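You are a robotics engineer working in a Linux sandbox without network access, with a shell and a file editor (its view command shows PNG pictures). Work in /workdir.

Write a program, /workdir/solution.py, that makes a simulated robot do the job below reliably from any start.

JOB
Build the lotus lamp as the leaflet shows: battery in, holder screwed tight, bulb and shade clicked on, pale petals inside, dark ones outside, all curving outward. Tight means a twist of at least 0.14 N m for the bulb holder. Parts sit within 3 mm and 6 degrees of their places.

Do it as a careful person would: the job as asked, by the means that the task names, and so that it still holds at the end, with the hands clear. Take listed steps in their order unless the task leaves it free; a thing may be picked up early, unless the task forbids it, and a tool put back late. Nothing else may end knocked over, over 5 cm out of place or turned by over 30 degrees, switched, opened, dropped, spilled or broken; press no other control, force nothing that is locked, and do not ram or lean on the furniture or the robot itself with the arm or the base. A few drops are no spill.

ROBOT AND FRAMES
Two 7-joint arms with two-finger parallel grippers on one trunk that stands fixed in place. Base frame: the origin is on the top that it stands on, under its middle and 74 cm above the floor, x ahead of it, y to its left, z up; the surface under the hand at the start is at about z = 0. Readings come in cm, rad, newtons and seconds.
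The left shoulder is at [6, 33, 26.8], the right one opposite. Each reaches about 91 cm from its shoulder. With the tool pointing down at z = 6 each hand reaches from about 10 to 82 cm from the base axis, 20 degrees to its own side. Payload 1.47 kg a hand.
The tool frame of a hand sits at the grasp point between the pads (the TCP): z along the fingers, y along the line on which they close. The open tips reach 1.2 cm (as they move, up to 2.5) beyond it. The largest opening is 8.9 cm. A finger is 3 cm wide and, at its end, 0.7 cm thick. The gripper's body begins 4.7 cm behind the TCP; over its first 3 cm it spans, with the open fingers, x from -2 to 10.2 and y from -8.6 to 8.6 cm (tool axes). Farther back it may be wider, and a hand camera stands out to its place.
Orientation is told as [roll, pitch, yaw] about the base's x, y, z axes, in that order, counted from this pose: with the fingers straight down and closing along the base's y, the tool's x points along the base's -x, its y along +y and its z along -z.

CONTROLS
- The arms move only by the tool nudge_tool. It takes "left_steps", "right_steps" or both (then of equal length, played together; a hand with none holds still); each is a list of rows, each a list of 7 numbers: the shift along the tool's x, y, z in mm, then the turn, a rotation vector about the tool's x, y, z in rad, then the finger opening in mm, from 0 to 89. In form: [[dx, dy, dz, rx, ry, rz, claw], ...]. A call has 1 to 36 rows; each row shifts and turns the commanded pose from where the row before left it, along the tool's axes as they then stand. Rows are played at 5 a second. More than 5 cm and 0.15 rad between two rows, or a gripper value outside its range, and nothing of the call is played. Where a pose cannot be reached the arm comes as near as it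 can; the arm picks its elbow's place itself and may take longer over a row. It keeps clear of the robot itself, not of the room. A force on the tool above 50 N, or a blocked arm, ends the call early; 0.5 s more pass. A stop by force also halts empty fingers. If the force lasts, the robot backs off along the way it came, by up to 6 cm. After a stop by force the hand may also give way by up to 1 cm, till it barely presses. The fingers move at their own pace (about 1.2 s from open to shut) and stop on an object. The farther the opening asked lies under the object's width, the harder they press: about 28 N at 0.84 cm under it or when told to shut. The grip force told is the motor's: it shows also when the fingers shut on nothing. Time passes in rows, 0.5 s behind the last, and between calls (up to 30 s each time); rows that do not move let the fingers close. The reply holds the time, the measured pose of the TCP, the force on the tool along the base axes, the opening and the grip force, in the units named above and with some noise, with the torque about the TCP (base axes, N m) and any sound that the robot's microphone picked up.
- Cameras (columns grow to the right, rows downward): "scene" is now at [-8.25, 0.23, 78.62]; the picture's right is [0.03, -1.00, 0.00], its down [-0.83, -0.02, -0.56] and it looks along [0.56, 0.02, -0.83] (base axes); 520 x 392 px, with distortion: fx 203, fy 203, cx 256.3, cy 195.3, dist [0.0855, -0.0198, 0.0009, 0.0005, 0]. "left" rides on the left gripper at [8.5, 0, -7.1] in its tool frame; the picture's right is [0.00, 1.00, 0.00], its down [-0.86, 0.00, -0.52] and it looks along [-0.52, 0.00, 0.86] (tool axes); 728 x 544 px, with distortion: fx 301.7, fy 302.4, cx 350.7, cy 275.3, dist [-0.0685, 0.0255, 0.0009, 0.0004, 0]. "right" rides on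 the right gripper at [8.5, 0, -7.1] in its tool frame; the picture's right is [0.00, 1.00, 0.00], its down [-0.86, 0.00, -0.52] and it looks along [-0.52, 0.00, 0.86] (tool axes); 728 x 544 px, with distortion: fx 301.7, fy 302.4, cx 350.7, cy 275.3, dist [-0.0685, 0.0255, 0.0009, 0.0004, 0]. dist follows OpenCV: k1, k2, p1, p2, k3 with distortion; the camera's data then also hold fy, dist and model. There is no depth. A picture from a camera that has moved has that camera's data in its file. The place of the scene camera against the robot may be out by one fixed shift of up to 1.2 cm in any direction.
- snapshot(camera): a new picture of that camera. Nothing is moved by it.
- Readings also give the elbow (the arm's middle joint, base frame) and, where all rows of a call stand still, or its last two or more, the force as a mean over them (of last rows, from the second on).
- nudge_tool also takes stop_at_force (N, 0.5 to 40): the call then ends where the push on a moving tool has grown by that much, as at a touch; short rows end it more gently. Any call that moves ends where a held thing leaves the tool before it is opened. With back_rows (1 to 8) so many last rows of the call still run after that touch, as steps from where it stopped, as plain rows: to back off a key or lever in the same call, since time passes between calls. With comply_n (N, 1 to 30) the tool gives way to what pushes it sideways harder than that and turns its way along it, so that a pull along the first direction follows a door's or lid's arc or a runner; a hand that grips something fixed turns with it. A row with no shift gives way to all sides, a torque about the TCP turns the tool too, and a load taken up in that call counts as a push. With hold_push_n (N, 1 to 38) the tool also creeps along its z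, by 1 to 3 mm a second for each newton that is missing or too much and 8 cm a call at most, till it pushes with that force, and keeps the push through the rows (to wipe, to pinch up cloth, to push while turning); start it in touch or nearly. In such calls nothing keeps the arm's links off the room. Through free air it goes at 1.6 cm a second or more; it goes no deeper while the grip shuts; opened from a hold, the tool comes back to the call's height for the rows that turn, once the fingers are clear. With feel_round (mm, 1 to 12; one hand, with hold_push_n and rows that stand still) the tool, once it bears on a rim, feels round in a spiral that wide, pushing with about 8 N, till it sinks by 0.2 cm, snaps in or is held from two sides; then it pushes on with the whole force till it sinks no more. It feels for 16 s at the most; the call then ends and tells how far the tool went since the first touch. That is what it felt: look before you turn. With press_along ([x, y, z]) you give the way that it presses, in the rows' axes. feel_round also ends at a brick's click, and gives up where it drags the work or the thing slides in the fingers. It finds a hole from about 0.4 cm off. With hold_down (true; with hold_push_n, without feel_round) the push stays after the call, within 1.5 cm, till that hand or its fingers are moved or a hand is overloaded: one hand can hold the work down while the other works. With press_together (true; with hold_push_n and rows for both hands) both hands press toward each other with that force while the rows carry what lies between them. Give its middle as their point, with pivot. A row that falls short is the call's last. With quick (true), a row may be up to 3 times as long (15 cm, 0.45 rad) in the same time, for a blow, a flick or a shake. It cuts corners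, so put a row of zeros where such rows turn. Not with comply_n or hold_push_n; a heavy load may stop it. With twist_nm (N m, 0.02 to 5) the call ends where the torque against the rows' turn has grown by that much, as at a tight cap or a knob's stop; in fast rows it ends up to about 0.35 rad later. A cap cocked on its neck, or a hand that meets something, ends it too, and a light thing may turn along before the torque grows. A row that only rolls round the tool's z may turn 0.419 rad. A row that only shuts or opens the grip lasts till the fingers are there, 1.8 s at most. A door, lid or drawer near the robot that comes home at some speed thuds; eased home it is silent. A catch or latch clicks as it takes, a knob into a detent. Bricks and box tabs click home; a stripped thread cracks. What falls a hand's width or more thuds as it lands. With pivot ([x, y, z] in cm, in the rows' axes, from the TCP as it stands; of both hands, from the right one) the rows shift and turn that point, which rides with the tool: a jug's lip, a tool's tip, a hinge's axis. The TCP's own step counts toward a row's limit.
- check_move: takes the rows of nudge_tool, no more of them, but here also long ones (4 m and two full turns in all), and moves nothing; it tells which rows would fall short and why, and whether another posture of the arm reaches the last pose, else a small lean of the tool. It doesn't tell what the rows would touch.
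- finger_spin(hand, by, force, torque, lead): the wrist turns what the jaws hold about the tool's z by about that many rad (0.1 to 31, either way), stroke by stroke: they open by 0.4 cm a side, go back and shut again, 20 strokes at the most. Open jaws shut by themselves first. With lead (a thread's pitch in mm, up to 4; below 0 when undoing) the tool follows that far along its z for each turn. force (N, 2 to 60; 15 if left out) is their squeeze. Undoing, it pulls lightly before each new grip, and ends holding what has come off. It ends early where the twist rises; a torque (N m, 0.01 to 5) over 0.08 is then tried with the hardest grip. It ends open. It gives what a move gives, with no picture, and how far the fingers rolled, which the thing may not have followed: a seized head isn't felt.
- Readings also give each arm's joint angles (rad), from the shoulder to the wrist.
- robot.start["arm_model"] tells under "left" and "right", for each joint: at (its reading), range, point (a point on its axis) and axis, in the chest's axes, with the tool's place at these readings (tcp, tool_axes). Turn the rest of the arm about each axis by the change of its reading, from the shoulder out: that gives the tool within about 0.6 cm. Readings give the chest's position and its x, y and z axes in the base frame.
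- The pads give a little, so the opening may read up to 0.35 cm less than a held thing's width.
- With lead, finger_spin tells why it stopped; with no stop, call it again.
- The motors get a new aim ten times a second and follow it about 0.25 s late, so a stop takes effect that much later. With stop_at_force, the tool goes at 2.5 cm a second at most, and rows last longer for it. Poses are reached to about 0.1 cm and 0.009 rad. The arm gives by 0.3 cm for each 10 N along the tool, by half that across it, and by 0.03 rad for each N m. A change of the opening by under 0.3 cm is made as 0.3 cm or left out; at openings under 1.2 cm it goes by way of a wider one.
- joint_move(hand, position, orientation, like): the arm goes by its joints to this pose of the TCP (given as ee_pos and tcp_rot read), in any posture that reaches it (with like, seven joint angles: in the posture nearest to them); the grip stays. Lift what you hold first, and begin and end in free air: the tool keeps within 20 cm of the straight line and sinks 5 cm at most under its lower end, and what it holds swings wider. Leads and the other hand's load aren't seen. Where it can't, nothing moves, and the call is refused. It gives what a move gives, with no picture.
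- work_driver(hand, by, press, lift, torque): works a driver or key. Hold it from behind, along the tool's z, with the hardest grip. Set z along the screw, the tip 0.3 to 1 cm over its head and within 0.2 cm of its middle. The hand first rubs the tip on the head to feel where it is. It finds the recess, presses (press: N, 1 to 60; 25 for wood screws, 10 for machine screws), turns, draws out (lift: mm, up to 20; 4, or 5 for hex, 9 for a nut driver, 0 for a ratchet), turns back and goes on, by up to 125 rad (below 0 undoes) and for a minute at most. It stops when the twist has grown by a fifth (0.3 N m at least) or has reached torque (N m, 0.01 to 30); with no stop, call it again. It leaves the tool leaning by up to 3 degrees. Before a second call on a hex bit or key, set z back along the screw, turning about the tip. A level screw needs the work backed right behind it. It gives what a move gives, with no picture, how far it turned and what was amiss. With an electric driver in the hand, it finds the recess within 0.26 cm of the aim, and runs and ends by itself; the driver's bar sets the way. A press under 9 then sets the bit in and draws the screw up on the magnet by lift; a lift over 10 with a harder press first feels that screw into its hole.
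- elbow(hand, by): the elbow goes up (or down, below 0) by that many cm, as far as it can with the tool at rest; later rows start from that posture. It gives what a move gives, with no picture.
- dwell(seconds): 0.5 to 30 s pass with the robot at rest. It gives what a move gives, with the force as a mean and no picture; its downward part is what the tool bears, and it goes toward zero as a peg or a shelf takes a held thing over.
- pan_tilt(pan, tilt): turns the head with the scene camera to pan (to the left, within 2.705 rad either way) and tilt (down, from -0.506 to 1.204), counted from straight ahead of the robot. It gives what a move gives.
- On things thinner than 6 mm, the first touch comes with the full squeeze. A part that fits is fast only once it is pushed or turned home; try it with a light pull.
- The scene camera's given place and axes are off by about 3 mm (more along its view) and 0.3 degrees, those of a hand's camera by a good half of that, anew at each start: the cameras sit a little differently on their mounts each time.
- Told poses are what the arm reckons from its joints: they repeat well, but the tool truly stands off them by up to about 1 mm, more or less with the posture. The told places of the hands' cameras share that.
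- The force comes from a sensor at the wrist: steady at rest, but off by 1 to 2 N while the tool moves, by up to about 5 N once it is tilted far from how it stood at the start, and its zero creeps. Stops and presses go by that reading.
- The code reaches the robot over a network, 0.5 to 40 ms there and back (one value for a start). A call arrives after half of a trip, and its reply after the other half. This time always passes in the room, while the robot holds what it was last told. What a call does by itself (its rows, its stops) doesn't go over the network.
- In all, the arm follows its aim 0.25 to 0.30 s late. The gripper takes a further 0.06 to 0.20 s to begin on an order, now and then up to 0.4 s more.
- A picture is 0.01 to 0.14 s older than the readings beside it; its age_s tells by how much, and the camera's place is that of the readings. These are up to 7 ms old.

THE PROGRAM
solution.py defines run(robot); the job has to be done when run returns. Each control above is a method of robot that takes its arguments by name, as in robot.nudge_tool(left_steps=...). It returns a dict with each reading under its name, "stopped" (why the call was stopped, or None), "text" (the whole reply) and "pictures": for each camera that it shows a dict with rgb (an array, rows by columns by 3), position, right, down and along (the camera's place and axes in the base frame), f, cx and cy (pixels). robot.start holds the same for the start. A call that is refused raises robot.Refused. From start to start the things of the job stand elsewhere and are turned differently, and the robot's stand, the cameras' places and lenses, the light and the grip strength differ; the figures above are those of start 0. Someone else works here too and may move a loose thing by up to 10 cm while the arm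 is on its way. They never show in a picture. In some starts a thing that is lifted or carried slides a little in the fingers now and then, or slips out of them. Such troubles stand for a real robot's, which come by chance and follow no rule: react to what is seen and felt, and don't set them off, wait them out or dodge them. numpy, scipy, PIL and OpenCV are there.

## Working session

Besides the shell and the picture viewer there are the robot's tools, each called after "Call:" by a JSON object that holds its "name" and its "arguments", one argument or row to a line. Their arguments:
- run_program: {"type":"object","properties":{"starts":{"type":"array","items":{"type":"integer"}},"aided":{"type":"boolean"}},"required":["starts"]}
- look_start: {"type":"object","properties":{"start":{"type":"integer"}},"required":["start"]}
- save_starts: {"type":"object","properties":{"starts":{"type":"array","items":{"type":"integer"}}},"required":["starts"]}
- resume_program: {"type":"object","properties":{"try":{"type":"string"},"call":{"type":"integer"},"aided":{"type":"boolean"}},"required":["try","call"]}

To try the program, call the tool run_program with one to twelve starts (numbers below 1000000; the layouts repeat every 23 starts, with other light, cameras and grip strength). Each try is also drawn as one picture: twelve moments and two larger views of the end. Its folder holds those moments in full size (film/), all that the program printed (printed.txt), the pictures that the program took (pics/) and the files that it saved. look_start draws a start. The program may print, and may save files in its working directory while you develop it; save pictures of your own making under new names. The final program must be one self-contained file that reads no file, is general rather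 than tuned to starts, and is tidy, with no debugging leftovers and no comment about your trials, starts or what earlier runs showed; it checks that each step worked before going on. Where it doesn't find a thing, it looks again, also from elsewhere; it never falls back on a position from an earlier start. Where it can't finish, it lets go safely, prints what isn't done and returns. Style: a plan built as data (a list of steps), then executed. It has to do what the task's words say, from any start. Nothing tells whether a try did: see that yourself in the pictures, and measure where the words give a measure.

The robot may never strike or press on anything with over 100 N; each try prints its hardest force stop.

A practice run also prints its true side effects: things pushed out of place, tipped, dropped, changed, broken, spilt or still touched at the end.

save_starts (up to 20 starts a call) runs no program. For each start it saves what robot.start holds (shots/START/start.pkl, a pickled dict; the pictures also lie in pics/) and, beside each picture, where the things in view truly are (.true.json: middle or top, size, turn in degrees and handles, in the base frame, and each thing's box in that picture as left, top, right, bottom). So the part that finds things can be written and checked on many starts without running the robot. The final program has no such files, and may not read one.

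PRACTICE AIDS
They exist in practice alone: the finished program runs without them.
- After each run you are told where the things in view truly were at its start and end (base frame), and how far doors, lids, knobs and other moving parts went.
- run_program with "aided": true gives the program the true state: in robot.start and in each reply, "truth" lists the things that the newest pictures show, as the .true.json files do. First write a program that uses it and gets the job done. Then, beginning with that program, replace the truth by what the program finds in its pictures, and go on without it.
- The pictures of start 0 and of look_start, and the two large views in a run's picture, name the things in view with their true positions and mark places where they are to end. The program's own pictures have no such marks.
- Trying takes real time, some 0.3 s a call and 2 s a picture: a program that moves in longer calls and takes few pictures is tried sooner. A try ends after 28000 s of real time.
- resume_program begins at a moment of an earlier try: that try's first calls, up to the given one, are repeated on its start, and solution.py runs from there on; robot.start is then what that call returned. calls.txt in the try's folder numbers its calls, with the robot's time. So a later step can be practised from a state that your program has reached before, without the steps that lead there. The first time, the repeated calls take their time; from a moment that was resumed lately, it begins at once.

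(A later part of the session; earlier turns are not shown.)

```bash
cd /workdir && wc -l src/*.py && cat src/60_hands.py
```

```text
   120 src/00_head.py
   433 src/10_arms.py
   126 src/20_shapes.py
   202 src/30_views.py
   130 src/35_base.py
   173 src/40_kinds.py
   356 src/45_find.py
   184 src/50_bench.py
   418 src/60_hands.py
   289 src/70_plan.py
  2431 total
# ---------------------------------------------------------------------------- getting a part in hand

SURE = 0.3                    # the merit from which on a grasp is to be trusted


class Fetcher:
    """Gets parts off the table and into the grasp that they are fitted with."""

    def __init__(self, bench, lamp):
        self.bench, self.lamp = bench, lamp           # lamp: all the parts, fitted, in the frame of its base
        self.failures, self.misses = [], []           # grasps that have failed, and arms that didn't get to the place
        self.pushes = []                              # where parts have been pushed

    def laden(self):
        return next((arm for arm in self.bench.arms if arm.held), None)

    def fetch(self, home):
        """Returns the arm that holds a part by its end, of the kind that belongs in this place."""
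        kind, arm = home.kind, self.laden()
        if arm and arm.held.kind is not kind:
            self.put_down(arm)
            arm = None
        arm = arm or self.make_way(home) or self.pick_one(home)
        if not arm.grasp.by_end:
            arm = self.hand_over(arm)
        if kind is BATTERY_KIND and self.upside_down(arm):
            arm.held = turned_over(arm.held)
            arm.grasp = Grasp(arm.grasp.pose, arm.held.pose, kind.width, False)
            arm = self.hand_over(arm)
        if kind is BULB_KIND:
            self.show(arm)
        return arm

    def upside_down(self, arm):
        """Whether the battery's print shows that it is held by its foot."""
        sign = print_upright(arm.look(), arm.pose @ arm.held.pose)
        for angle in (np.pi / 2, 0, np.pi):
            if abs(sign) < 0.05:
                sign += print_upright(self.show(arm, [angle])[-1], arm.pose @ arm.held.pose)
        return sign < -0.03

    def show(self, arm, angles=None):
        """Holds the part up, turned by one of the angles, and inspects it: a petal by its face, a round part between the fingers."""
        hold = arm.held.pose
        if arm.held.kind.is_petal:
            angles = 0, np.pi, 0.5, -0.5, 2.6, -2.6
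        elif not angles:
            angles, hold = (1.57, -1.57, 1.3, -1.3, 1.85, -1.85), aim(hold[:3, 2], EX, hold[:3, 3])
        arm.other.rest()
        spot = self.bench.board @ shift(0, 12 * arm.side, 20)
        arm.choose([[spot @ turn(EZ, arm.side * angle) @ inverse(hold)] for angle in angles])
        return self.inspect(arm)

    @staticmethod
    def inspect(arm):
        """Has both cameras see how the part sits in the hand; returns the views."""
        middle, views = carry(arm.pose, arm.held.middle), [arm.look()]
        for x, y in ((0, 19), (9, 16), (-9, 16)):
            if len(views) < 2:
                view = arm.other.watch(middle + (x, -y * arm.side, 9), middle, (0, np.pi))
                views += [view] if view else []
        arm.measure(views)
        return views

    def hemmed_in(self, thing, parts):
        """Whether the thing will lose its good grasps when these parts are fitted."""
        def best(points):
            return max([grasp.merit for grasp in rank_grasps(thing, points, self.bench.floor)], default=-9)

        if self.bench.from_lamp(thing) > 25:
            return False
        fixtures = self.bench.fixtures()
        later = best(np.concatenate([fixtures] + [part.points for part in parts]))
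        return later < 1 and later < best(fixtures) - 0.2

    def lamp_up_to(self, kinds):
        return [Thing(part.kind, self.bench.base @ part.pose) for part in self.lamp if part.kind in kinds]

    def in_the_way(self, thing, home):
        """Whether the thing lies where this part is to be fitted, or would be hemmed in before its own turn comes."""
        if thing.kind is home.kind:
            return self.hemmed_in(thing, self.bench.fitted + [home])
        high = thing.points[thing.points[:, 2] > 4.2, :2]
        return (cKDTree(home.points[:, :2]).query(high)[0].min(initial=9) < 0.5
                or self.hemmed_in(thing, self.lamp_up_to(KINDS[:KINDS.index(thing.kind)])))

    def make_way(self, home):
        """Sets aside the loose parts that are in the way; if the last of them fits this place, returns the arm that holds it."""
        bench = self.bench
        for _ in range(6):
            things = [thing for thing in bench.loose if self.in_the_way(thing, home)]
            free = [thing for thing in things + bench.ahead_of(things) if not bench.ahead_of([thing])]
            others = [thing for thing in things if thing.kind is not home.kind]
            choice = len(things) == 1 and things == free and not others and self.choose(things, home, SURE)
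            if choice:
                return self.pick(*choice)
            choice = self.choose(free, least=SURE) or self.choose(others)
            if not choice:
                break
            self.put_down(self.pick(*choice))
        return None

    def pick_one(self, home):
        """Picks up the handiest part for this place; if there is none, it sets aside or pushes what it can, to make one."""
        bench, kind = self.bench, home.kind

        def uncovered(group):
            return [thing for thing in group if not bench.ahead_of([thing])]

        def promising(group):
            return [thing for thing in uncovered(group)
                    if sum(cdist([pose[:3, 3]], thing.points).min() < 3.5 for pose in self.failures) < 2]

        for may_push in (True, True, True, False, False):
            things = [thing for thing in bench.loose if thing.kind is kind]
            if not things:
                raise Missing(f'no {kind.name} is to be seen')
            covers = bench.ahead_of(things)
            neighbours = [other for thing in things for other in bench.beside(thing, 2)]
            for group, place, least in ((promising(things), home, SURE), (promising(covers), None, SURE),
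                                        (promising(neighbours), None, SURE), (promising(things), None, SURE),
                                        (None, None, None), (things, home, -9), (covers + things, None, -9)):
                choice = group and self.choose(group, place, least)
                if choice and place:
                    return self.pick(*choice)
                if choice:
                    self.put_down(self.pick(*choice), across=choice[1] in things)
                if choice or group is None and may_push and any(self.push(thing) for thing in uncovered(things + covers)):
                    break
            else:
                break
        raise Missing(f'no {kind.name} can be grasped')

    def choose(self, things, home=None, least=-9):
        """The best arm, thing, grasp and path, to fit the thing at its home or just to move it; None if there is none.

        Things near the lamp go first, before it grows over them.
        """
        bench, scored, fitting = self.bench, [], dict.fromkeys(self.bench.arms, 0.0)
        for arm in bench.arms if home else ():
            ends = [home.pose @ place @ end for place in (shift(), shift(0, 3, 6.5)) for end in home.kind.end_grasps()]
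            fitting[arm] = arm.postures(ends)[1].min(1).reshape(2, -1).max(0).min() + 6 * self.misses.count(arm)
        hemmed = [thing for thing in bench.loose if home and thing.kind is home.kind and len(things) > 1
                  and self.hemmed_in(thing, self.lamp_up_to(KINDS[:KINDS.index(thing.kind) + 1]))]
        hemmed += bench.ahead_of(hemmed)
        urgent = {thing: thing in hemmed for thing in things}
        for rank, thing in enumerate(sorted(urgent, key=lambda thing: (not urgent[thing], bench.from_lamp(thing)))):
            ranked = [grasp for grasp in rank_grasps(thing, bench.solids(thing), bench.floor) if grasp.merit > least]
            cover = sum(overlap(thing, other)[0] for other in bench.ahead_of([thing]))
            for arm in bench.arms:
                grasps = [grasp for grasp in ranked if arm.may_reach(grasp.pose) and arm.side * thing.middle[1] > -22]
                grasps = [grasp for grasp in grasps[:30] + grasps[30::max(1, len(grasps) // 60)]
                          if not home or leads_on(thing.kind, grasp)]
                strains = arm.postures([grasp.pose for grasp in grasps])[1].min(1) if grasps else []
                for grasp, strain in zip(grasps, strains):
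                    misses = sum(apart(grasp.pose, pose)[0] < 1.5 for pose in self.failures)
                    cost = 0.4 * (strain + fitting[arm if grasp.by_end else arm.other]) + 0.6 * misses + 6 * cover
                    cost += 0.05 * rank - 1.5 * urgent[thing] - 0.01 * min(arm.side * thing.middle[1], 10)
                    scored += [(grasp.merit - cost, arm, thing, grasp)] if np.isfinite(cost) else []
            scored.sort(key=lambda entry: -entry[0])
            if scored and scored[0][0] > 1.2:
                choice = self.first_in_reach(scored)
                if choice:
                    return choice
                scored = []
        return self.first_in_reach(scored)

    def first_in_reach(self, scored):
        for _, arm, thing, grasp in scored[:6] + scored[6:80:5]:
            arm.other.rest()
            for path in self.approaches(grasp):
                if arm.way(path[0], path[1:]) is not None:
                    return arm, thing, grasp, path
        return None

    def approaches(self, grasp):
        """Paths into the grasp that begin where the open hand is clear of everything.

        The first is straight; the second leans, which spares the elbow when the part is near or far.
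        """
        solids, centre = self.bench.solids(), shift(*grasp.pose[:3, 3])
        solids = solids[(solids[:, 2] > 5) & (np.linalg.norm(solids - grasp.pose[:3, 3], axis=1) < 35)]
        for lean in [0] + [0.35] * int(centre[0, 3] < 36) + [-0.35] * int(centre[0, 3] > 56):
            poses = [centre @ turn(EY, lean) @ inverse(centre) @ grasp.pose @ shift(z=-back) for back in (11, 14, 17)]
            clear = (pose for pose in poses if box_gaps(hand_boxes(FULL_OPEN), carry(inverse(pose), solids)).min(initial=9) > 1.5)
            yield [next(clear, poses[-1]), grasp.pose @ shift(z=-4.5), grasp.pose]

    def pick(self, arm, thing, grasp, path):
        """Takes the thing, looking at it twice on the way down, and lifts it."""
        bench, hold, views = self.bench, grasp.hold, []
        arm.travel(path, FULL_OPEN)
        for reaches in ((12, 8, 5, 3, 2, 2), (7, 5, 3, 2, 2)):
            if views:
                arm.grip(grasp.opening)
                self.approach(arm, thing.pose @ inverse(hold) @ shift(z=-4.5), thing)
            view = arm.look()
            views.append(bench.before(view, thing))
            seen = settle(thing, views, reaches, (0.4, 0.1))
            full = filled(seen, views[-1:])[1] > (0.5 if thing.kind.is_petal else 0.35)
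            if seen.support < 0.3 or not full or np.linalg.norm(seen.middle - thing.middle) > 1.3:
                self.failures.append(grasp.pose)
                raise Changed(f'the {thing.kind.name} is not where it was', thing.middle)
            rivals = [] if thing.kind is BATTERY_KIND else [settle(turned_over(seen), views, (14, 10, 7, 5, 3, 2, 2))]
            best = foremost([seen] + rivals, 0.14 if bench.fresh else 0.04)
            if not bench.fresh and (best is not seen or thing.kind.is_petal and seen.support < 0.68):
                raise Changed(f'the {thing.kind.name} seems to have moved', thing.middle)
            thing.pose = best.pose
            if best is not seen:
                raise Trouble(f'the {thing.kind.name} lies the other way round')
            if len(views) == 1 and not bench.fresh and bench.surprising(view, thing.middle):
                raise Changed(f'something has come to lie near the {thing.kind.name}', thing.middle)
        goal = thing.pose @ inverse(hold)
        room = headroom(goal @ shift(z=tip_reach(grasp.width)), grasp.width, grasp.opening, bench.floor)
        goal = shift(z=np.clip(0.05 - room, 0, 0.3)) @ goal
        bench.fresh = False
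        arm.slide(goal @ shift(z=-3.5), must=True)
        short = arm.feel(goal, 4)
        if short > 0.7 or not self.squeeze(arm, thing.kind, grasp.width):
            self.failures.append(grasp.pose)
            raise Changed(f'the {thing.kind.name} was missed', thing.middle)
        hold = inverse(arm.pose) @ thing.pose if short else hold
        bench.loose.remove(thing)
        bench.update()
        arm.held, arm.grasp = Thing(thing.kind, hold), grasp
        self.failures.append(grasp.pose)
        if not self.lift(arm, 3.5 if thing.pose[2, 2] > 0.8 else 2):
            raise Changed(f'the {thing.kind.name} is stuck', bench.release(arm).middle)
        arm.slide(arm.target @ shift(z=-3), shift(z=1) @ path[0])
        arm.check()
        self.failures.pop()
        return arm

    @staticmethod
    def lift(arm, height):
        """Lifts the part straight up, or else the way that the hand came in; whether it came free."""
        start = arm.target
        for way in ([shift(z=height) @ start], [start, start @ shift(z=-height - 2)]):
            stopped = arm.slide(*way, step=0.5, stop_at_force=7)
            arm.check()
            if not stopped:
                return True
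        arm.slide(start, step=0.5, stop_at_force=7)
        return False

    @staticmethod
    def approach(arm, goal, thing):
        if arm.ease(goal, 3):
            raise Changed(f'something is in the way to the {thing.kind.name}', thing.middle)

    @staticmethod
    def squeeze(arm, kind, width):
        """Shuts the fingers on a part of this width, no harder than it bears; whether they hold it."""
        arm.grip(max(width - kind.squeeze, 0.15))
        if arm.grip_force < 6 and width > 1:
            arm.grip(arm.opening - 0.31)
        return arm.holds and -0.55 < arm.width - width < 0.45

    def hand_over(self, giver):
        """Passes the part to the other hand, which takes it by its end."""
        taker, kind = giver.other, giver.held.kind
        taker.rest()
        ends = self.hold_out(giver, list(second_grasps(kind, giver.grasp)))
        views = [giver.look()]
        if not giver.make_out(views):
            views = self.inspect(giver)
        goals = [giver.pose @ giver.held.pose @ end for end in ends]
        best = next((i for i, goal in enumerate(goals) if taker.travel([goal @ shift(z=-7), goal], kind.width + 1.6)), None)
        if best is None:
            raise Trouble(f'the {taker.name} hand finds no way to the {kind.name}')
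        giver.measure(views + [taker.look()])
        part = giver.pose @ giver.held.pose
        goal = part @ ends[best]
        taker.slide(goal @ shift(z=-4.3), must=True)
        if taker.feel(goal, 4, 0.6) > 1.0 or not self.squeeze(taker, kind, kind.width):
            raise Awkward(f'the {taker.name} hand missed the {kind.name}')
        giver.grip(giver.grasp.width + 1.5)
        taker.held, taker.grasp = Thing(kind, inverse(taker.pose) @ part), Grasp(goal, inverse(ends[best]), kind.width, True)
        giver.held = None
        giver.slide(giver.target @ shift(z=-3))
        giver.slide(giver.target @ shift(z=-5), opening=FULL_OPEN)
        taker.measure([giver.look(), taker.look()])
        giver.rest()
        return taker

    def hold_out(self, giver, ends):
        """Holds the part out to the other hand, and returns that hand's end grasps, the handiest first."""
        hold, kind = giver.held.pose, giver.held.kind
        if not ends:
            raise Awkward(f'the {kind.name} is not held so that it can be passed on')
        tips = hold @ kind.tips
        offer = inverse(aim(-tips[:3, 2], (-0.2, 0, 1), tips[:3, 3]))
        head_on = tips[2, 2] < -0.8
        options = list(itertools.product((12, 0) if head_on else (17, 12), (0.08, 0.25) if head_on else (0.55, 0.8), (0, 0.6, -0.6)))
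        poses = [aim((0, -giver.side * np.cos(rise), np.sin(rise)), -EZ, carry(self.bench.board, (0, giver.side * y, 22)))
                 @ turn(EZ, roll) @ offer for y, rise, roll in options]
        costs = giver.other.postures([pose @ hold @ end for pose in poses for end in ends])[1].min(1).reshape(len(poses), -1)
        costs += [0 if kind.is_petal else 8 * abs((hold @ end)[1, 1]) for end in ends]
        best = giver.choose([[pose] for pose in poses], costs.min(1) + [abs(roll) - 0.1 * y for y, _, roll in options], 8)
        if best is None:
            raise Awkward(f'the hands find no place to pass the {kind.name}')
        return [ends[i] for i in np.argsort(costs[best])[:4]]

    def push(self, thing):
        """Pushes a part to a handier spot with the sides of the fingertips; whether there was a way."""
        bench, arm, plans, costs = self.bench, self.bench.arm_for(thing.middle), [], []
        for way in map(heading, np.arange(0, 6.2, np.pi / 6)):
            for pose, opening, length in self.strokes(thing, way) if way[0] > -0.1 or thing.middle[0] > 35 else ():
                prospect = self.prospect(arm, thing, length * way)
                if prospect is None:
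                    continue
                repeats = sum(np.linalg.norm(pose[:3, 3] - spot) < 1.5 for spot in self.pushes)
                cost = 3 * repeats + 0.4 * (opening == 0) - prospect
                corner = shift(1.5, 0, tip_reach(opening))
                for lean, flip in itertools.product((0, 0.35), (0, np.pi)):
                    start, end = (pose @ shift(x) @ corner @ turn(EY, -lean) @ inverse(corner) @ turn(EZ, flip)
                                  for x in (-0.8, length))
                    plans.append(([shift(z=9) @ start, start, end], opening, pose[:3, 3], length * way))
                    costs.append(5 * (cost + lean) + arm.postures([start])[1].min())
        arm.other.rest()
        best = arm.choose([path for path, *_ in plans], np.array(costs), 12) if plans else None
        if best is None:
            return False
        (_, start, _), opening, spot, move = plans[best]
        self.failures, bench.fresh = [], False
        self.pushes.append(spot)
        arm.grip(opening)
        arm.slide(shift(z=4) @ start, must=True)
        if arm.feel(start, 3) < 0.4:
            arm.feel(shift(*move + 0.8 * unit(move)) @ arm.target, 6, 9, 0.3)
            arm.slide(shift(*-0.5 * unit(move)) @ arm.target)
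        arm.slide(shift(z=9) @ arm.target, step=1.5)
        bench.search(thing.middle + move / 2)
        return True

    def strokes(self, thing, way):
        """Level strokes that push the thing this way and touch nothing else: pose at the touch, opening and length."""
        ground = thing.middle + lattice((-12, 12, 61), (-12, 12, 61), (0, 0, 1))
        ground[:, 2] = self.bench.floor(ground) - 0.15
        solids = np.r_[self.bench.solids(thing), ground]
        solids = solids[np.linalg.norm(solids - thing.middle, axis=1) < 30]
        for height, opening in itertools.product(np.arange(0.15, thing.points[:, 2].max() - 0.6, 0.89), (3, 0)):
            pose = aim(-EZ, way, np.r_[thing.middle[:2], height + tip_reach(opening)])
            boxes = np.r_[hand_boxes(opening), np.sort(hand_boxes(opening) * (-1, 1, 1), 1)]
            touch = sweep(boxes, carry(inverse(pose), thing.points), -0.05)[0].min(initial=99)
            enters, leaves = sweep(boxes, carry(inverse(pose), solids), 0.25)
            free = enters[leaves > touch - 0.8].min(initial=99) - touch
            lengths = [length for length in sorted({min(free, 2.5), min(free, 5)}) if length > 1.5 and touch < 0.5]
            lengths = [length for length in lengths if sweep(boxes, carry(inverse(pose), self.pushed(thing, length * way).points),
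                                                             -0.05)[0].min(initial=99) < touch + length + 0.7]
            if lengths:
                return [(pose @ shift(touch), opening, length) for length in lengths]
        return []

    def pushed(self, thing, move):
        """The thing as it would lie after this move, level and on the floor."""
        across = thing.pose[:3, 0]
        level = spin(np.cross(across, unit(across * (1, 1, 0))) * thing.kind.is_petal)
        moved = Thing(thing.kind, frame(level, thing.middle + move) @ shift(*-thing.middle) @ thing.pose)
        moved.pose[2, 3] -= (moved.points[:, 2] - self.bench.floor(moved.points)).min()
        return moved

    def prospect(self, arm, thing, move):
        """How good a grasp is to be had on the thing after this move, less for what it runs into; None if it must not be made."""
        bench, solids, moved = self.bench, self.bench.solids(thing), self.pushed(thing, move)
        swept = np.concatenate([thing.points + share * move for share in (0.25, 0.5, 0.75, 1)])
        before, after = (carry(inverse(bench.board), there.points) for there in (thing, moved))
        floor = bench.floor(swept)
        if np.mean(floor < 0) > 0.03 or in_leaflet(after, 1).mean() > in_leaflet(before, 1).mean() + 0.02:
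            return None
        gaps, nearest = cKDTree(solids[:, :2]).query(swept[:, :2], 3)
        blocked = ((gaps < 0.5) & (solids[nearest, 2] > swept[:, 2:] + 0.3)).any(1).mean()
        grasps = rank_grasps(moved, solids, bench.floor)[:12]
        strains = arm.postures([grasp.pose for grasp in grasps])[1].min(1) if grasps else []
        merit = max([grasp.merit - 0.4 * strain for grasp, strain in zip(grasps, strains)] + [-1])
        walled = np.mean([floor_height(after + 1.5 * heading(angle)) > after[:, 2] for angle in np.arange(4) * np.pi / 2])
        handy = 0.05 * np.linalg.norm(move) + 0.1 * move[0] * (before[:, 0].mean() < -13) - 4 * walled
        return merit + handy - 30 * blocked - 2 * np.mean(swept[:, 2] < floor - 0.3)

    def put_down(self, arm, across=False):
        """Lays the part on a free spot of the board or of the table beside it; with across, where the other hand gets at it."""
        bench, thing = self.bench, arm.held
        level = frame(arm.grasp.pose[:3, :3])
        if arm.grasp.by_end:
            level = frame(FINGERS_DOWN) @ turn(EX, 0.8 * np.sign(thing.pose[1, 1]) * thing.kind.is_petal)
        fingers = lattice((-1.5, 1.5, 3), (-arm.width / 2 - 2, arm.width / 2 + 2, 9), (tip_reach(arm.width), 0, 1))
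        taken = cKDTree(bench.solids()[:, :2])
        wanted = [other.points[:, :2] for other in bench.loose if not other.kind.is_petal]
        wanted = cKDTree(np.concatenate(wanted + [[bench.base[:2, 3]]]))
        spots = carry(bench.board, lattice((-10, 16, 14), (-40, 48, 45), (0, 0, 1)))
        spots[:, 2] = bench.floor(spots)
        goals, costs = [], []
        for yaw in np.arange(0, 6.2, np.pi / 6):
            pose = turn(EZ, yaw) @ level
            points = carry(pose, np.r_[thing.points[::4], fingers])
            origin = np.r_[carry(pose, thing.middle)[:2], points[:, 2].min()]
            placed = spots[:, None] + points - origin
            room = np.minimum(taken.query(placed[..., :2], distance_upper_bound=3)[0],
                              wanted.query(placed[..., :2], distance_upper_bound=6)[0] - 2.5).min(1).clip(max=3)
            uneven = np.ptp(bench.floor(placed.reshape(-1, 3)).reshape(len(spots), -1), axis=1) > 0
            from_lamp = np.linalg.norm(spots - bench.base[:3, 3], axis=1)
            cost = 0.03 * np.linalg.norm(spots - arm.pose[:3, 3], axis=1) - 3 * room - 0.4 * from_lamp.clip(max=21)
            cost += 9 * uneven - 2 * spots[:, 2] + 0.5 * np.maximum(-arm.side * spots[:, 1] - 20, 0)
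            cost += across * 0.5 * np.clip(arm.side * spots[:, 1] - 8, 0, 12)
            for i in np.argsort(cost)[:2]:
                goals.append(shift(*spots[i] - origin) @ pose)
                costs.append(cost[i])
        arm.other.rest()
        best = arm.choose([[shift(z=12) @ goal, goal] for goal in goals], np.array(costs), 12)
        if best is None:
            raise Trouble(f'there is no place to put the {thing.kind.name} down')
        arm.slide(shift(z=4) @ goals[best], must=True)
        if arm.feel(goals[best], 3) > 1.5:
            raise Changed(f'something is in the way of laying the {thing.kind.name} down', carry(goals[best], thing.middle))
        spot = bench.release(arm).middle
        arm.slide(arm.target @ shift(z=-6), shift(z=6) @ arm.target @ shift(z=-6))
        bench.search(spot)
```

```bash
cd /workdir && cat src/00_head.py src/10_arms.py
```

```text
"""Builds the lotus lamp with two arms, from parts that lie scattered over the board.

Lengths are in cm, angles in rad, and a pose is a 4 x 4 matrix in the base frame.
"""
import copy
import functools
import itertools
from dataclasses import dataclass

import cv2
import numpy as np
from scipy import ndimage
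from scipy.spatial import cKDTree
from scipy.spatial.distance import cdist
from scipy.spatial.transform import Rotation

cv2.setNumThreads(1)

# ---------------------------------------------------------------------------- geometry

EX, EY, EZ = np.eye(3)
FINGERS_DOWN = np.diag([-1.0, 1.0, -1.0])


class Trouble(Exception):
    """An attempt failed; the step may be tried afresh."""


class Changed(Trouble):
    """Things near a spot are not as they were believed to be."""

    def __init__(self, message, spot):
        super().__init__(message)
        self.spot = spot


class Refusal(Trouble):
    """The robot has refused a call."""


class Awkward(Trouble):
    """A part is held in a way that is of no use."""


class Misfit(Trouble):
    """A part doesn't go into its place."""


class Missing(Trouble):
    """None of the known parts will do."""


def unit(v):
    v = np.asarray(v, float)
    return v / np.maximum(np.linalg.norm(v, axis=-1, keepdims=True), 1e-9)


def spin(vector):
    return Rotation.from_rotvec(vector).as_matrix()


def unspin(matrix):
    return Rotation.from_matrix(matrix).as_rotvec()


def frame(axes=np.eye(3), origin=(0, 0, 0)):
    pose = np.eye(4)
    pose[:3, :3], pose[:3, 3] = axes, origin
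    return pose


def shift(x=0.0, y=0.0, z=0.0):
    return frame(origin=(x, y, z))


def turn(axis, angle):
    return frame(spin(np.asarray(axis, float) * angle))


def inverse(pose):
    return frame(pose[:3, :3].T, -pose[:3, :3].T @ pose[:3, 3])


def carry(pose, points):
    return np.asarray(points) @ pose[:3, :3].T + pose[:3, 3]


def aim(z, x, origin=(0, 0, 0)):
    """The pose with this z axis whose x axis lies nearest to x."""
    z = unit(z)
    y = unit(np.cross(z, x))
    return frame(np.c_[np.cross(y, z), y, z], origin)


def yaw_of(pose):
    return np.arctan2(pose[1, 0], pose[0, 0])


def heading(angle):
    return np.array([np.cos(angle), np.sin(angle), 0.0])


def tool_pose(origin, roll=0.0, pitch=0.0, yaw=0.0):
    return frame(Rotation.from_euler('xyz', [roll, pitch, yaw]).as_matrix() @ FINGERS_DOWN, origin)


def apart(a, b):
    """Distance and angle between two poses."""
    return np.linalg.norm(a[:3, 3] - b[:3, 3]), np.linalg.norm(unspin(a[:3, :3].T @ b[:3, :3]))


def angle_between(a, b):
    return np.arccos(np.clip(unit(a) @ unit(b), -1, 1))


def blend(a, b, share):
    axes = a[:3, :3] @ spin(share * unspin(a[:3, :3].T @ b[:3, :3]))
    return frame(axes, a[:3, 3] + share * (b[:3, 3] - a[:3, 3]))


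# ---------------------------------------------------------------------------- arms

FULL_OPEN = 8.9
CAMERA = frame(np.c_[EY, unit([-0.8567, 0, -0.5156]), unit([-0.5156, 0, 0.8567])], (8.5, 0, -7.1))


def tip_reach(width):
    """How far the fingertips stand beyond the TCP at this opening."""
    return np.sqrt(5.5 ** 2 - (width / 2 - 0.9) ** 2) - 3.0


def hand_balls(width):
    """Balls (x, y, z, radius) round the hand and wrist, in the tool frame."""
    tip, half = tip_reach(width), width / 2
    balls = [(0, 0, -7.8, 4.4), (0, 0, -12, 4.8), (0, 0, -18, 5.0), (0, 0, -24, 6.5),
             (8.7, 0, -7.6, 3.2), (5.5, 0, -11, 2.5)]
    for side in (-1, 1):
        balls += [(0, side * (half + 0.5), tip - 1.2, 1.9), (0, side * (half + 1.2), tip - 3.6, 2.0),
                  (0, side * (half + 2.3), tip - 6.0, 1.9), (0, side * 3.6, -6.8, 2.6)]
    return np.array(balls, float)


class Chain:
    """Kinematics of one arm, for many postures at a time."""

    def __init__(self, model, chest):
        self.at = np.array(model['at'])
        self.low, self.high = np.array(model['range']).T + [[0.1], [-0.1]]
        self.low[0] = 0.1                     # below this the shoulder's housing sweeps the leaflet
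        self.low[3] = 0.55                    # short of the stretched elbow
        self.points = carry(chest, model['point'])
        self.axes = unit(model['axis']) @ chest[:3, :3].T
        self.tool = chest @ frame(spin(unspin(np.array(model['tool_axes']).T)), model['tcp'])
        self.cross = np.array([np.cross(np.eye(3), axis) for axis in self.axes])

    def forward(self, q):
        """Tool poses, joint points and joint axes."""
        angle = (q - self.at)[..., None, None]
        turns = np.eye(3) + np.sin(angle) * self.cross + (1 - np.cos(angle)) * (self.cross @ self.cross)
        points, axes = np.empty((2, len(q), 7, 3))
        rot, offset = np.broadcast_to(np.eye(3), (len(q), 3, 3)), 0.0
        for i in range(7):
            points[:, i], axes[:, i] = rot @ self.points[i] + offset, rot @ self.axes[i]
            rot = rot @ turns[:, i]
            offset = points[:, i] - rot @ self.points[i]
        tools = np.tile(np.eye(4), (len(q), 1, 1))
        tools[:, :3, :3], tools[:, :3, 3] = rot @ self.tool[:3, :3], rot @ self.tool[:3, 3] + offset
        return tools, points, axes

    def solve(self, goals, seeds, rounds=36, settle=True):
        """Postures near the seeds that reach the goals, and which of them do.

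        With settle the spare freedom is used to keep off the joints' ends.
        """
        q, weight = np.array(seeds, float), np.ones(np.shape(seeds))
        lowest = weight * (self.low + 0.4)
        lowest[:, 0] = np.clip(q[:, 0], self.low[0] + 0.1, lowest[:, 0])
        for k in range(rounds + 1):
            tools, points, axes = self.forward(q)
            error = np.c_[(goals[..., :3, 3] - tools[:, :3, 3]) / 25,
                          unspin(goals[..., :3, :3] @ tools[:, :3, :3].transpose(0, 2, 1))]
            if k == rounds:
                break
            jac = np.concatenate([np.cross(axes, tools[:, None, :3, 3] - points) / 25, axes], 2)
            pull = np.zeros_like(q)
            if settle and k < rounds - 6:
                pull = 0.5 * (np.clip(q, lowest, self.high - 0.4) - q)
            weighted = jac * weight[..., None]
            rest = error - np.einsum('nij,ni->nj', jac, pull)
            normal = jac.transpose(0, 2, 1) @ weighted + 3e-4 * np.eye(6)
            step = pull + (weighted @ np.linalg.solve(normal, rest[..., None]))[..., 0]
            q += step * np.minimum(1, 0.4 / (np.abs(step).max(1, keepdims=True) + 1e-9))
            if settle:
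                q[:, 6] = (q[:, 6] + np.pi) % (2 * np.pi) - np.pi
                held = np.clip(q[:, :6], self.low[:6], self.high[:6])
                weight[:, :6] = np.where(held == q[:, :6], 1.0, 0.03)
                q[:, :6] = held
        inside = ((q > self.low - 0.05) & (q < self.high + 0.05)).all(1)
        return q, inside & (np.abs(error).max(1) < 2e-3)

    def strain(self, q):
        """How awkward the postures are."""
        near_end = np.clip(q, self.low + 0.35, self.high - 0.35) - q
        straight_wrist = np.maximum(0, 0.4 - np.abs(q[..., 5]))
        return (20 * (near_end ** 2).sum(-1) + 12 * straight_wrist ** 2 + 0.15 * q[..., 4] ** 2
                + 0.15 * q[..., 2] ** 2 + 0.15 * q[..., 1] ** 2)


class Arm:
    """One arm: its readings, its moves and what it holds."""

    SEEDS = np.array([[q1, 0.2, 0.4 - q1, 1.8, q5, q6, 0.0]
                      for q1 in (0.5, 1.4) for q5, q6 in ((0, 1.2), (1.3, 1.2), (-1.3, 1.2), (0, -0.6))]
                     + [[0.2, -0.5, -0.6, 2.8, -0.5, 0.7, 0.0], [2.6, -1.5, -1.6, 1.2, -1.0, 1.5, 0.0]])
    SLOWNESS = np.array([1, 1, 1, 1, 0.7, 0.7, 0.4])

    def __init__(self, body, name):
        self.body, self.name = body, name
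        self.side = 1 if name == 'left' else -1
        start = body.robot.start
        chest = frame(np.array(start['chest axes']).T, start['chest position'])
        self.chain = Chain(start['arm_model'][name], chest)
        self.offset, self.mount = np.zeros(3), np.eye(4)      # by how much the told tool and camera are off
        self.target = self.pose
        self.opening = min(FULL_OPEN, self.width)
        self.held, self.grasp = None, None                    # the part's pose is given in the tool frame

    def reading(self, key):
        return np.array(self.body.reply[f'{self.name}_{key}'], float)

    pose = property(lambda self: tool_pose(self.reading('ee_pos') + self.offset, *self.reading('tcp_rot')))
    joints = property(lambda self: self.reading('joint angles'))
    width = property(lambda self: float(self.reading('gripper_width')))
    force = property(lambda self: self.reading('wrist_force'))
    torque = property(lambda self: self.reading('wrist_torque'))
    grip_force = property(lambda self: float(self.reading('gripper_force')))
    holds = property(lambda self: self.width > self.opening + 0.12 and self.grip_force > 2.5)
    other = property(lambda self: self.body.arms['right' if self.name == 'left' else 'left'])

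    def balls(self, q, hand=True):
        """Centres and radii of balls round the arm, and round its hand and load, in each posture."""
        tools, points, axes = self.chain.forward(q)
        shoulder, upper, elbow, wrist = (points[:, i] for i in (1, 2, 3, 4))
        back = axes[:, 4] * np.sum(axes[:, 4] * (elbow - wrist), 1, keepdims=True)
        up, inward = unit(upper - shoulder), -self.side * axes[:, 1]
        bulge = [shoulder + 6 * inward + k * up for k in (0, 3, 6, 9, 12, 15)]
        centres = np.stack(bulge + [shoulder + 14 * up, shoulder + 20 * up, elbow + 4 * axes[:, 3], elbow - 4 * axes[:, 3]]
                           + [wrist + back * s for s in (0.8, 0.55, 0.28, 0)], 1)
        radii = np.array([5.9] * 6 + [6.5, 7.0, 9.0, 9.0, 7.0, 6.5, 7.5, 8.0])
        local = hand_balls(max(self.width, self.opening))
        if not hand:
            local = local[2:4]
        elif self.held:
            load = self.held.points[::6]
            local = np.r_[local, np.c_[load, np.full(len(load), 0.5)]]
        placed = local[:, :3] @ tools[:, :3, :3].transpose(0, 2, 1) + tools[:, None, :3, 3]
        return np.concatenate([centres, placed], 1), np.r_[radii, local[:, 3]]

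    def room(self, q, hand=True, other=True):
        """The least gap to the room, the things and the other arm, in each posture."""
        centres, radii = self.balls(q, hand)
        gap = (centres - self.body.corner).min(-1)
        gap = np.minimum(gap, self.body.obstacles.query(centres, distance_upper_bound=15)[0])
        if other:
            theirs, their_radii = self.other.balls(self.other.joints[None])
            between = np.linalg.norm(centres[:, :, None] - theirs[0], axis=-1) - their_radii
            gap = np.minimum(gap, between.min(-1))
        return (gap - radii).min(1)

    def may_reach(self, pose):
        """A quick test that rules out the poses that are too far away."""
        return np.linalg.norm(carry(pose, -26 * EZ) - self.chain.points[1]) < 70.5

    def postures(self, goals, other=False):
        """For each goal the postures that reach it with the arm in the clear, and their costs."""
        seeds = np.r_[self.joints[None], self.SEEDS]
        q = np.tile(seeds, (len(goals), 1))
        wanted = np.repeat(np.array(goals), len(seeds), 0)
        tools, _, axes = self.chain.forward(q)
        along = np.sum(axes[:, 6] * tools[:, :3, 2], 1)
        mix = tools[:, :3, :3].transpose(0, 2, 1) @ wanted[:, :3, :3]
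        q[:, 6] += along * np.arctan2(mix[:, 1, 0] - mix[:, 0, 1], mix[:, 0, 0] + mix[:, 1, 1])
        q, reached = self.chain.solve(wanted, q)
        cost = np.full(len(q), np.inf)
        if reached.any():
            room = self.room(q[reached], hand=False, other=other)
            cost[reached] = np.where(room > 1, self.chain.strain(q[reached]) + 0.3 * np.maximum(0, 3 - room), np.inf)
        return q.reshape(len(goals), -1, 7), cost.reshape(len(goals), -1)

    def follow(self, q, poses):
        """The postures in which straight moves through the poses would leave the arm; None if it can't."""
        path, last = [q], self.chain.forward(q[None])[0][0]
        for pose in poses:
            distance, angle = apart(last, pose)
            count = int(max(distance / 3, angle / 0.15)) + 1
            for k in range(count):
                q, reached = self.chain.solve(blend(last, pose, (k + 1) / count), path[-1][None], 3, settle=False)
                if not reached[0] or np.abs(q[0] - path[-1]).max() > 0.45:
                    return None
                path.append(q[0])
            last = pose

    def clear(self, path):
        """Whether the postures keep a margin, which may shrink to what there is at the two ends."""
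        room = self.room(path)
        tools = self.chain.forward(path)[0][:, :3, 3]
        need = np.full(len(path), 2.0)
        for end in (0, -1):
            need = np.minimum(need, room[end] - 0.3 + 0.15 * np.linalg.norm(tools - tools[end], axis=1))
        return (room >= need).all()

    def swing_clear(self, a, b):
        path = np.linspace(a, b, int(np.abs(b - a).max() / 0.07) + 3)
        tools = self.chain.forward(path)[0][:, :3, 3]
        strays = np.linalg.norm(tools - np.linspace(tools[0], tools[-1], len(tools)), axis=1).max()
        return strays < 18 and tools[:, 2].min() > tools[[0, -1], 2].min() - 4.5 and self.clear(path)

    def route(self, goal):
        """Postures to swing through on the way to the goal posture."""
        start = self.joints
        if self.swing_clear(start, goal):
            return [goal]
        mids = np.array([start + share * (goal - start) for share in (0.5, 0.2, 0.8, 0, 1)])
        tools = self.chain.forward(mids)[0]
        offsets = [(0, 0, 7), (0, 0, 14), (-4, 10, 8), (-6, 22, 12), (6, 8, 10)]
        wanted = np.array([shift(x, self.side * y, z) @ tool for x, y, z in offsets for tool in tools])
        vias, reached = self.chain.solve(wanted, np.tile(mids, (len(offsets), 1)), 14, settle=False)
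        rests = [[0.5, -0.3, -0.4, 2.0, 0, 1.4, q7] for q7 in (start[6], goal[6])]
        vias = np.r_[vias[reached], rests]
        vias = vias[self.room(vias) > 2]
        first = [via for via in vias if self.swing_clear(start, via)]
        last = [via for via in vias if self.swing_clear(via, goal)]
        for a, b in sorted(itertools.product(first, last), key=lambda pair: np.abs(pair[0] - pair[1]).sum())[:80]:
            if np.array_equal(a, b):
                return [a, goal]
            if self.swing_clear(a, b):
                return [a, b, goal]
        return None

    def swing(self, q, pose=None):
        """Goes by the joints to this posture; where the robot finds no way, in shorter legs, the shortest of them straight."""
        pose = self.chain.forward(q[None])[0][0] if pose is None else pose
        angles = Rotation.from_matrix(pose[:3, :3] @ FINGERS_DOWN).as_euler('xyz')
        try:
            stopped = self.body.call('joint_move', hand=self.name, position=(pose[:3, 3] - self.offset).tolist(),
                                     orientation=angles.tolist(), like=q.tolist())['stopped']
        except Refusal:
            distance, angle = apart(self.pose, pose)
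            if distance < 6 and angle < 0.5:
                self.slide(pose, must=True, stop_at_force=8)
            else:
                self.swing((self.joints + q) / 2)
                self.swing(q, pose)
            return
        self.target = pose
        if stopped or apart(self.pose, pose)[0] > 1:
            self.target = self.pose
            raise Trouble(f'the {self.name} arm was stopped on its way: {stopped}')

    def way(self, goal, then=()):
        """Postures to swing through to the goal, none if the straight line will do; None if there is no way.

        The last posture also serves the straight moves that are to follow.
        """
        def serves(q):
            path = self.follow(q, then)
            return path is not None and self.room(path, hand=False, other=False).min() > 0.7

        distance, angle = apart(self.pose, goal)
        if distance < 25 and angle < 1.2:
            path = self.follow(self.joints, [goal])
            if path is not None and self.chain.strain(path[-1]) < 3 and self.clear(path) and serves(path[-1]):
                return []
        (q,), (cost,) = self.postures([goal], other=True)
        cost = cost + 0.4 * np.abs(q - self.joints) @ self.SLOWNESS
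        routes = (self.route(q[i]) for i in np.argsort(cost)[:min(5, np.isfinite(cost).sum())] if serves(q[i]))
        return next(filter(None, routes), None)

    def travel(self, path, opening=None):
        """Goes through free air to the first pose of the path, ready for the rest; whether there was a way."""
        route = self.way(path[0], path[1:])
        if route is None:
            return False
        for q in route:
            self.swing(q, path[0] if q is route[-1] else None)
        if not route or opening not in (None, self.opening):
            self.slide(path[0], opening=opening, must=True)
        return True

    def choose(self, paths, extra=0.0, tries=4, opening=None):
        """Travels to the handiest of these paths and returns its number; None if there is no way to any."""
        q, cost = self.postures([path[0] for path in paths])
        cost = (cost + 0.4 * np.abs(q - self.joints) @ self.SLOWNESS).min(1) + extra
        order = np.argsort(cost)[:min(tries, np.isfinite(cost).sum())]
        return next((i for i in order if self.travel(paths[i], opening)), None)

    def rest(self):
        """Gets out of the other arm's way."""
        if self.side * self.pose[1, 3] < 30 or self.pose[2, 3] < 24:
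            self.choose([[tool_pose((40, 38 * self.side, 28), yaw=yaw)] for yaw in np.arange(0.4, 6, 0.8)], tries=8)

    def watch(self, eye, spot, azimuths=np.arange(0, 6.2, np.pi / 4)):
        """Takes a picture of the spot from the eye, clear above the fingers; None if the arm can't get there."""
        paths = [[aim(np.subtract(spot, eye), heading(azimuth), eye) @ turn(EX, -0.2) @ inverse(CAMERA)]
                 for azimuth in azimuths]
        theirs, radii = self.other.balls(self.other.joints[None])
        ours = hand_balls(FULL_OPEN)
        paths = [path for path in paths if (cdist(carry(path[0], ours[:, :3]), theirs[0]) - radii - ours[:, 3:]).min() > 0.5]
        return None if not paths or self.choose(paths, opening=None if self.held else FULL_OPEN) is None else self.look()

    def rows(self, poses, step=4.0, turn_step=0.14):
        rows, last = [], self.target
        for pose in poses:
            distance, angle = apart(last, pose)
            count = max(1, int(np.ceil(max(distance / step, angle / turn_step))))
            line = [blend(last, pose, k / count) for k in range(count + 1)]
            for a, b in zip(line, line[1:]):
                move = inverse(a) @ b
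                rows.append([*(10 * move[:3, 3]).tolist(), *unspin(move[:3, :3]).tolist(), 10 * self.opening])
            last = pose
        return rows

    def play(self, rows, **options):
        """Plays the rows and returns why they were stopped, or None."""
        for first in range(0, len(rows), 36):
            stopped = self.body.call('nudge_tool', **{f'{self.name}_steps': rows[first:first + 36]}, **options)['stopped']
            if stopped:
                self.target = self.pose
                return stopped
        return None

    def slide(self, *poses, step=4.0, turn_step=0.14, opening=None, must=False, **options):
        """Moves the tool along straight lines and returns why it was stopped, or None."""
        if opening is not None:
            self.opening = float(np.clip(opening, 0, FULL_OPEN))
        rows, self.target = self.rows(poses, step, turn_step), poses[-1]
        stopped = self.play(rows, **options)
        if apart(self.pose, self.target)[0] > 1.2:
            self.target = self.pose
        if must and (stopped or apart(self.pose, poses[-1])[0] > 1.2):
            raise Trouble(f'the {self.name} hand fell short: {stopped}')
        return stopped

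    def ease(self, pose, step=1.5):
        """Moves slowly to a pose in free air, where it shows whether the robot has shifted the target under a load."""
        stopped = self.slide(pose, pose, step=step)
        distance, angle = apart(self.pose, pose)
        if distance > 0.18 or angle > 0.018:
            self.target = self.pose
        return stopped

    def feel(self, goal, force, fine=1.5, step=0.2):
        """Moves to the goal, the last stretch slowly, and returns by how much a touch left it short."""
        start, distance = self.target, max(apart(self.target, goal)[0], 1e-6)
        near = blend(goal, start, min(1.0, fine / distance))
        rows = self.rows([near], 0.5) if distance > fine else []
        self.target = near if rows else start
        rows += self.rows([goal], step)
        self.target = goal
        if not self.play(rows, stop_at_force=force):
            return 0.0
        short = (goal - self.pose)[:3, 3] @ (goal - start)[:3, 3] / distance
        self.target = blend(goal, start, short / distance)
        return short

    def grip(self, opening):
        """Sets the fingers and returns the opening that they reach."""
        self.slide(self.target, opening=opening)
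        return self.width

    def bear(self, goal, force, straight=False):
        """Goes down toward the goal until it bears on something with this force, or something clicks.

        The arm gives sideways under a load; with straight each step makes up for that.
        """
        idle, snaps = self.force[2], self.body.snaps
        if self.feel(goal, 4, 4) > 0.9 and self.force[2] - idle < 1.5:
            self.feel(goal, 4, 4)
        start = self.pose
        for _ in range(int((start - goal)[2, 3] / 0.15 + force / 2) + 2):
            if self.force[2] - idle > force or self.body.snaps > snaps or self.pose[2, 3] < goal[2, 3] + 0.12:
                break
            stray = (start - self.pose)[:3, 3] * (0.8, 0.8, 0) * straight
            target = shift(*stray - 0.15 * EZ) @ self.target
            rows, self.target = self.rows([target, target]), target
            self.play(rows)

    def feel_round(self):
        """Presses lightly downward and feels round for a hole; whether the part sank into one."""
        stopped = self.play(self.rows([self.target] * 3), hold_push_n=8, feel_round=4, press_along=(-self.pose[2, :3]).tolist())
        self.target = self.pose
        return 'it sank' in str(stopped)

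    def roll_room(self):
        """By how much the wrist can still turn the tool about its z axis."""
        tools, _, axes = self.chain.forward(self.joints[None])
        return self.chain.high[6] - self.joints[6] * np.sign(axes[0, 6] @ tools[0, :3, 2])

    def check(self):
        if not self.holds:
            raise Trouble(f'the {self.held.kind.name} has slipped out of the {self.name} hand')

    def make_out(self, views):
        """Finds how the part sits in the hand; whether the views show it."""
        self.check()
        views, play = [view.within(self.pose, 0.04 if view.camera == self.name else 0.12) for view in views], (0.5, 0.15)
        seeds = [self.held] + [fit_in_hand(self.held, [view], play) for view in views if len(views) > 1]
        fit = foremost([fit_in_hand(seed, views, play) for seed in seeds], 0.04)
        if fit.support > 0.3:
            self.held = fit
        return fit.support > 0.3

    def measure(self, views):
        if not self.make_out(views):
            raise Trouble(f'the {self.held.kind.name} in the {self.name} hand is not to be made out')

    def steady(self, view, least):
        """Whether the hand's own view shows, with at least this support, that the part hasn't slid in the fingers."""
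        self.check()
        near, far = (fit_in_hand(self.held, [view.within(self.pose, 0.04)], play) for play in ((0.1, 0.02), (0.4, 0.1)))
        slid = apart(far.pose, self.held.pose)[0] > 0.3 and far.support > near.support + 0.09
        self.held = near
        return not slid and max(near.support, far.support) > least

    def look(self):
        """A picture of the hand's camera, without what the two hands hide."""
        view = View(self.body.robot.snapshot(camera=self.name)['pictures'][self.name], self.offset, self.mount)
        for arm in (self, self.other):
            if np.linalg.norm(arm.pose[:3, 3] - view.place) < 30:
                view.add_hand(arm.pose, arm.width, arm is self)
        view.camera = self.name
        view.balance(self.body.wood)
        return view


class Body:
    """The robot: its latest reply, its two arms, and the points and the corner of the room that they keep clear of."""

    def __init__(self, robot):
        self.robot, self.reply, self.snaps = robot, robot.start, 0
        self.obstacles, self.corner, self.wood = None, None, np.zeros((0, 3))
        self.arms = {name: Arm(self, name) for name in ('left', 'right')}

    def call(self, control, **arguments):
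        try:
            self.reply = getattr(self.robot, control)(**arguments)
        except self.robot.Refused as refusal:
            raise Refusal(f'{control} was refused: {refusal}') from refusal
        self.snaps += 'snap' in str(self.reply.get('heard'))
        return self.reply
```

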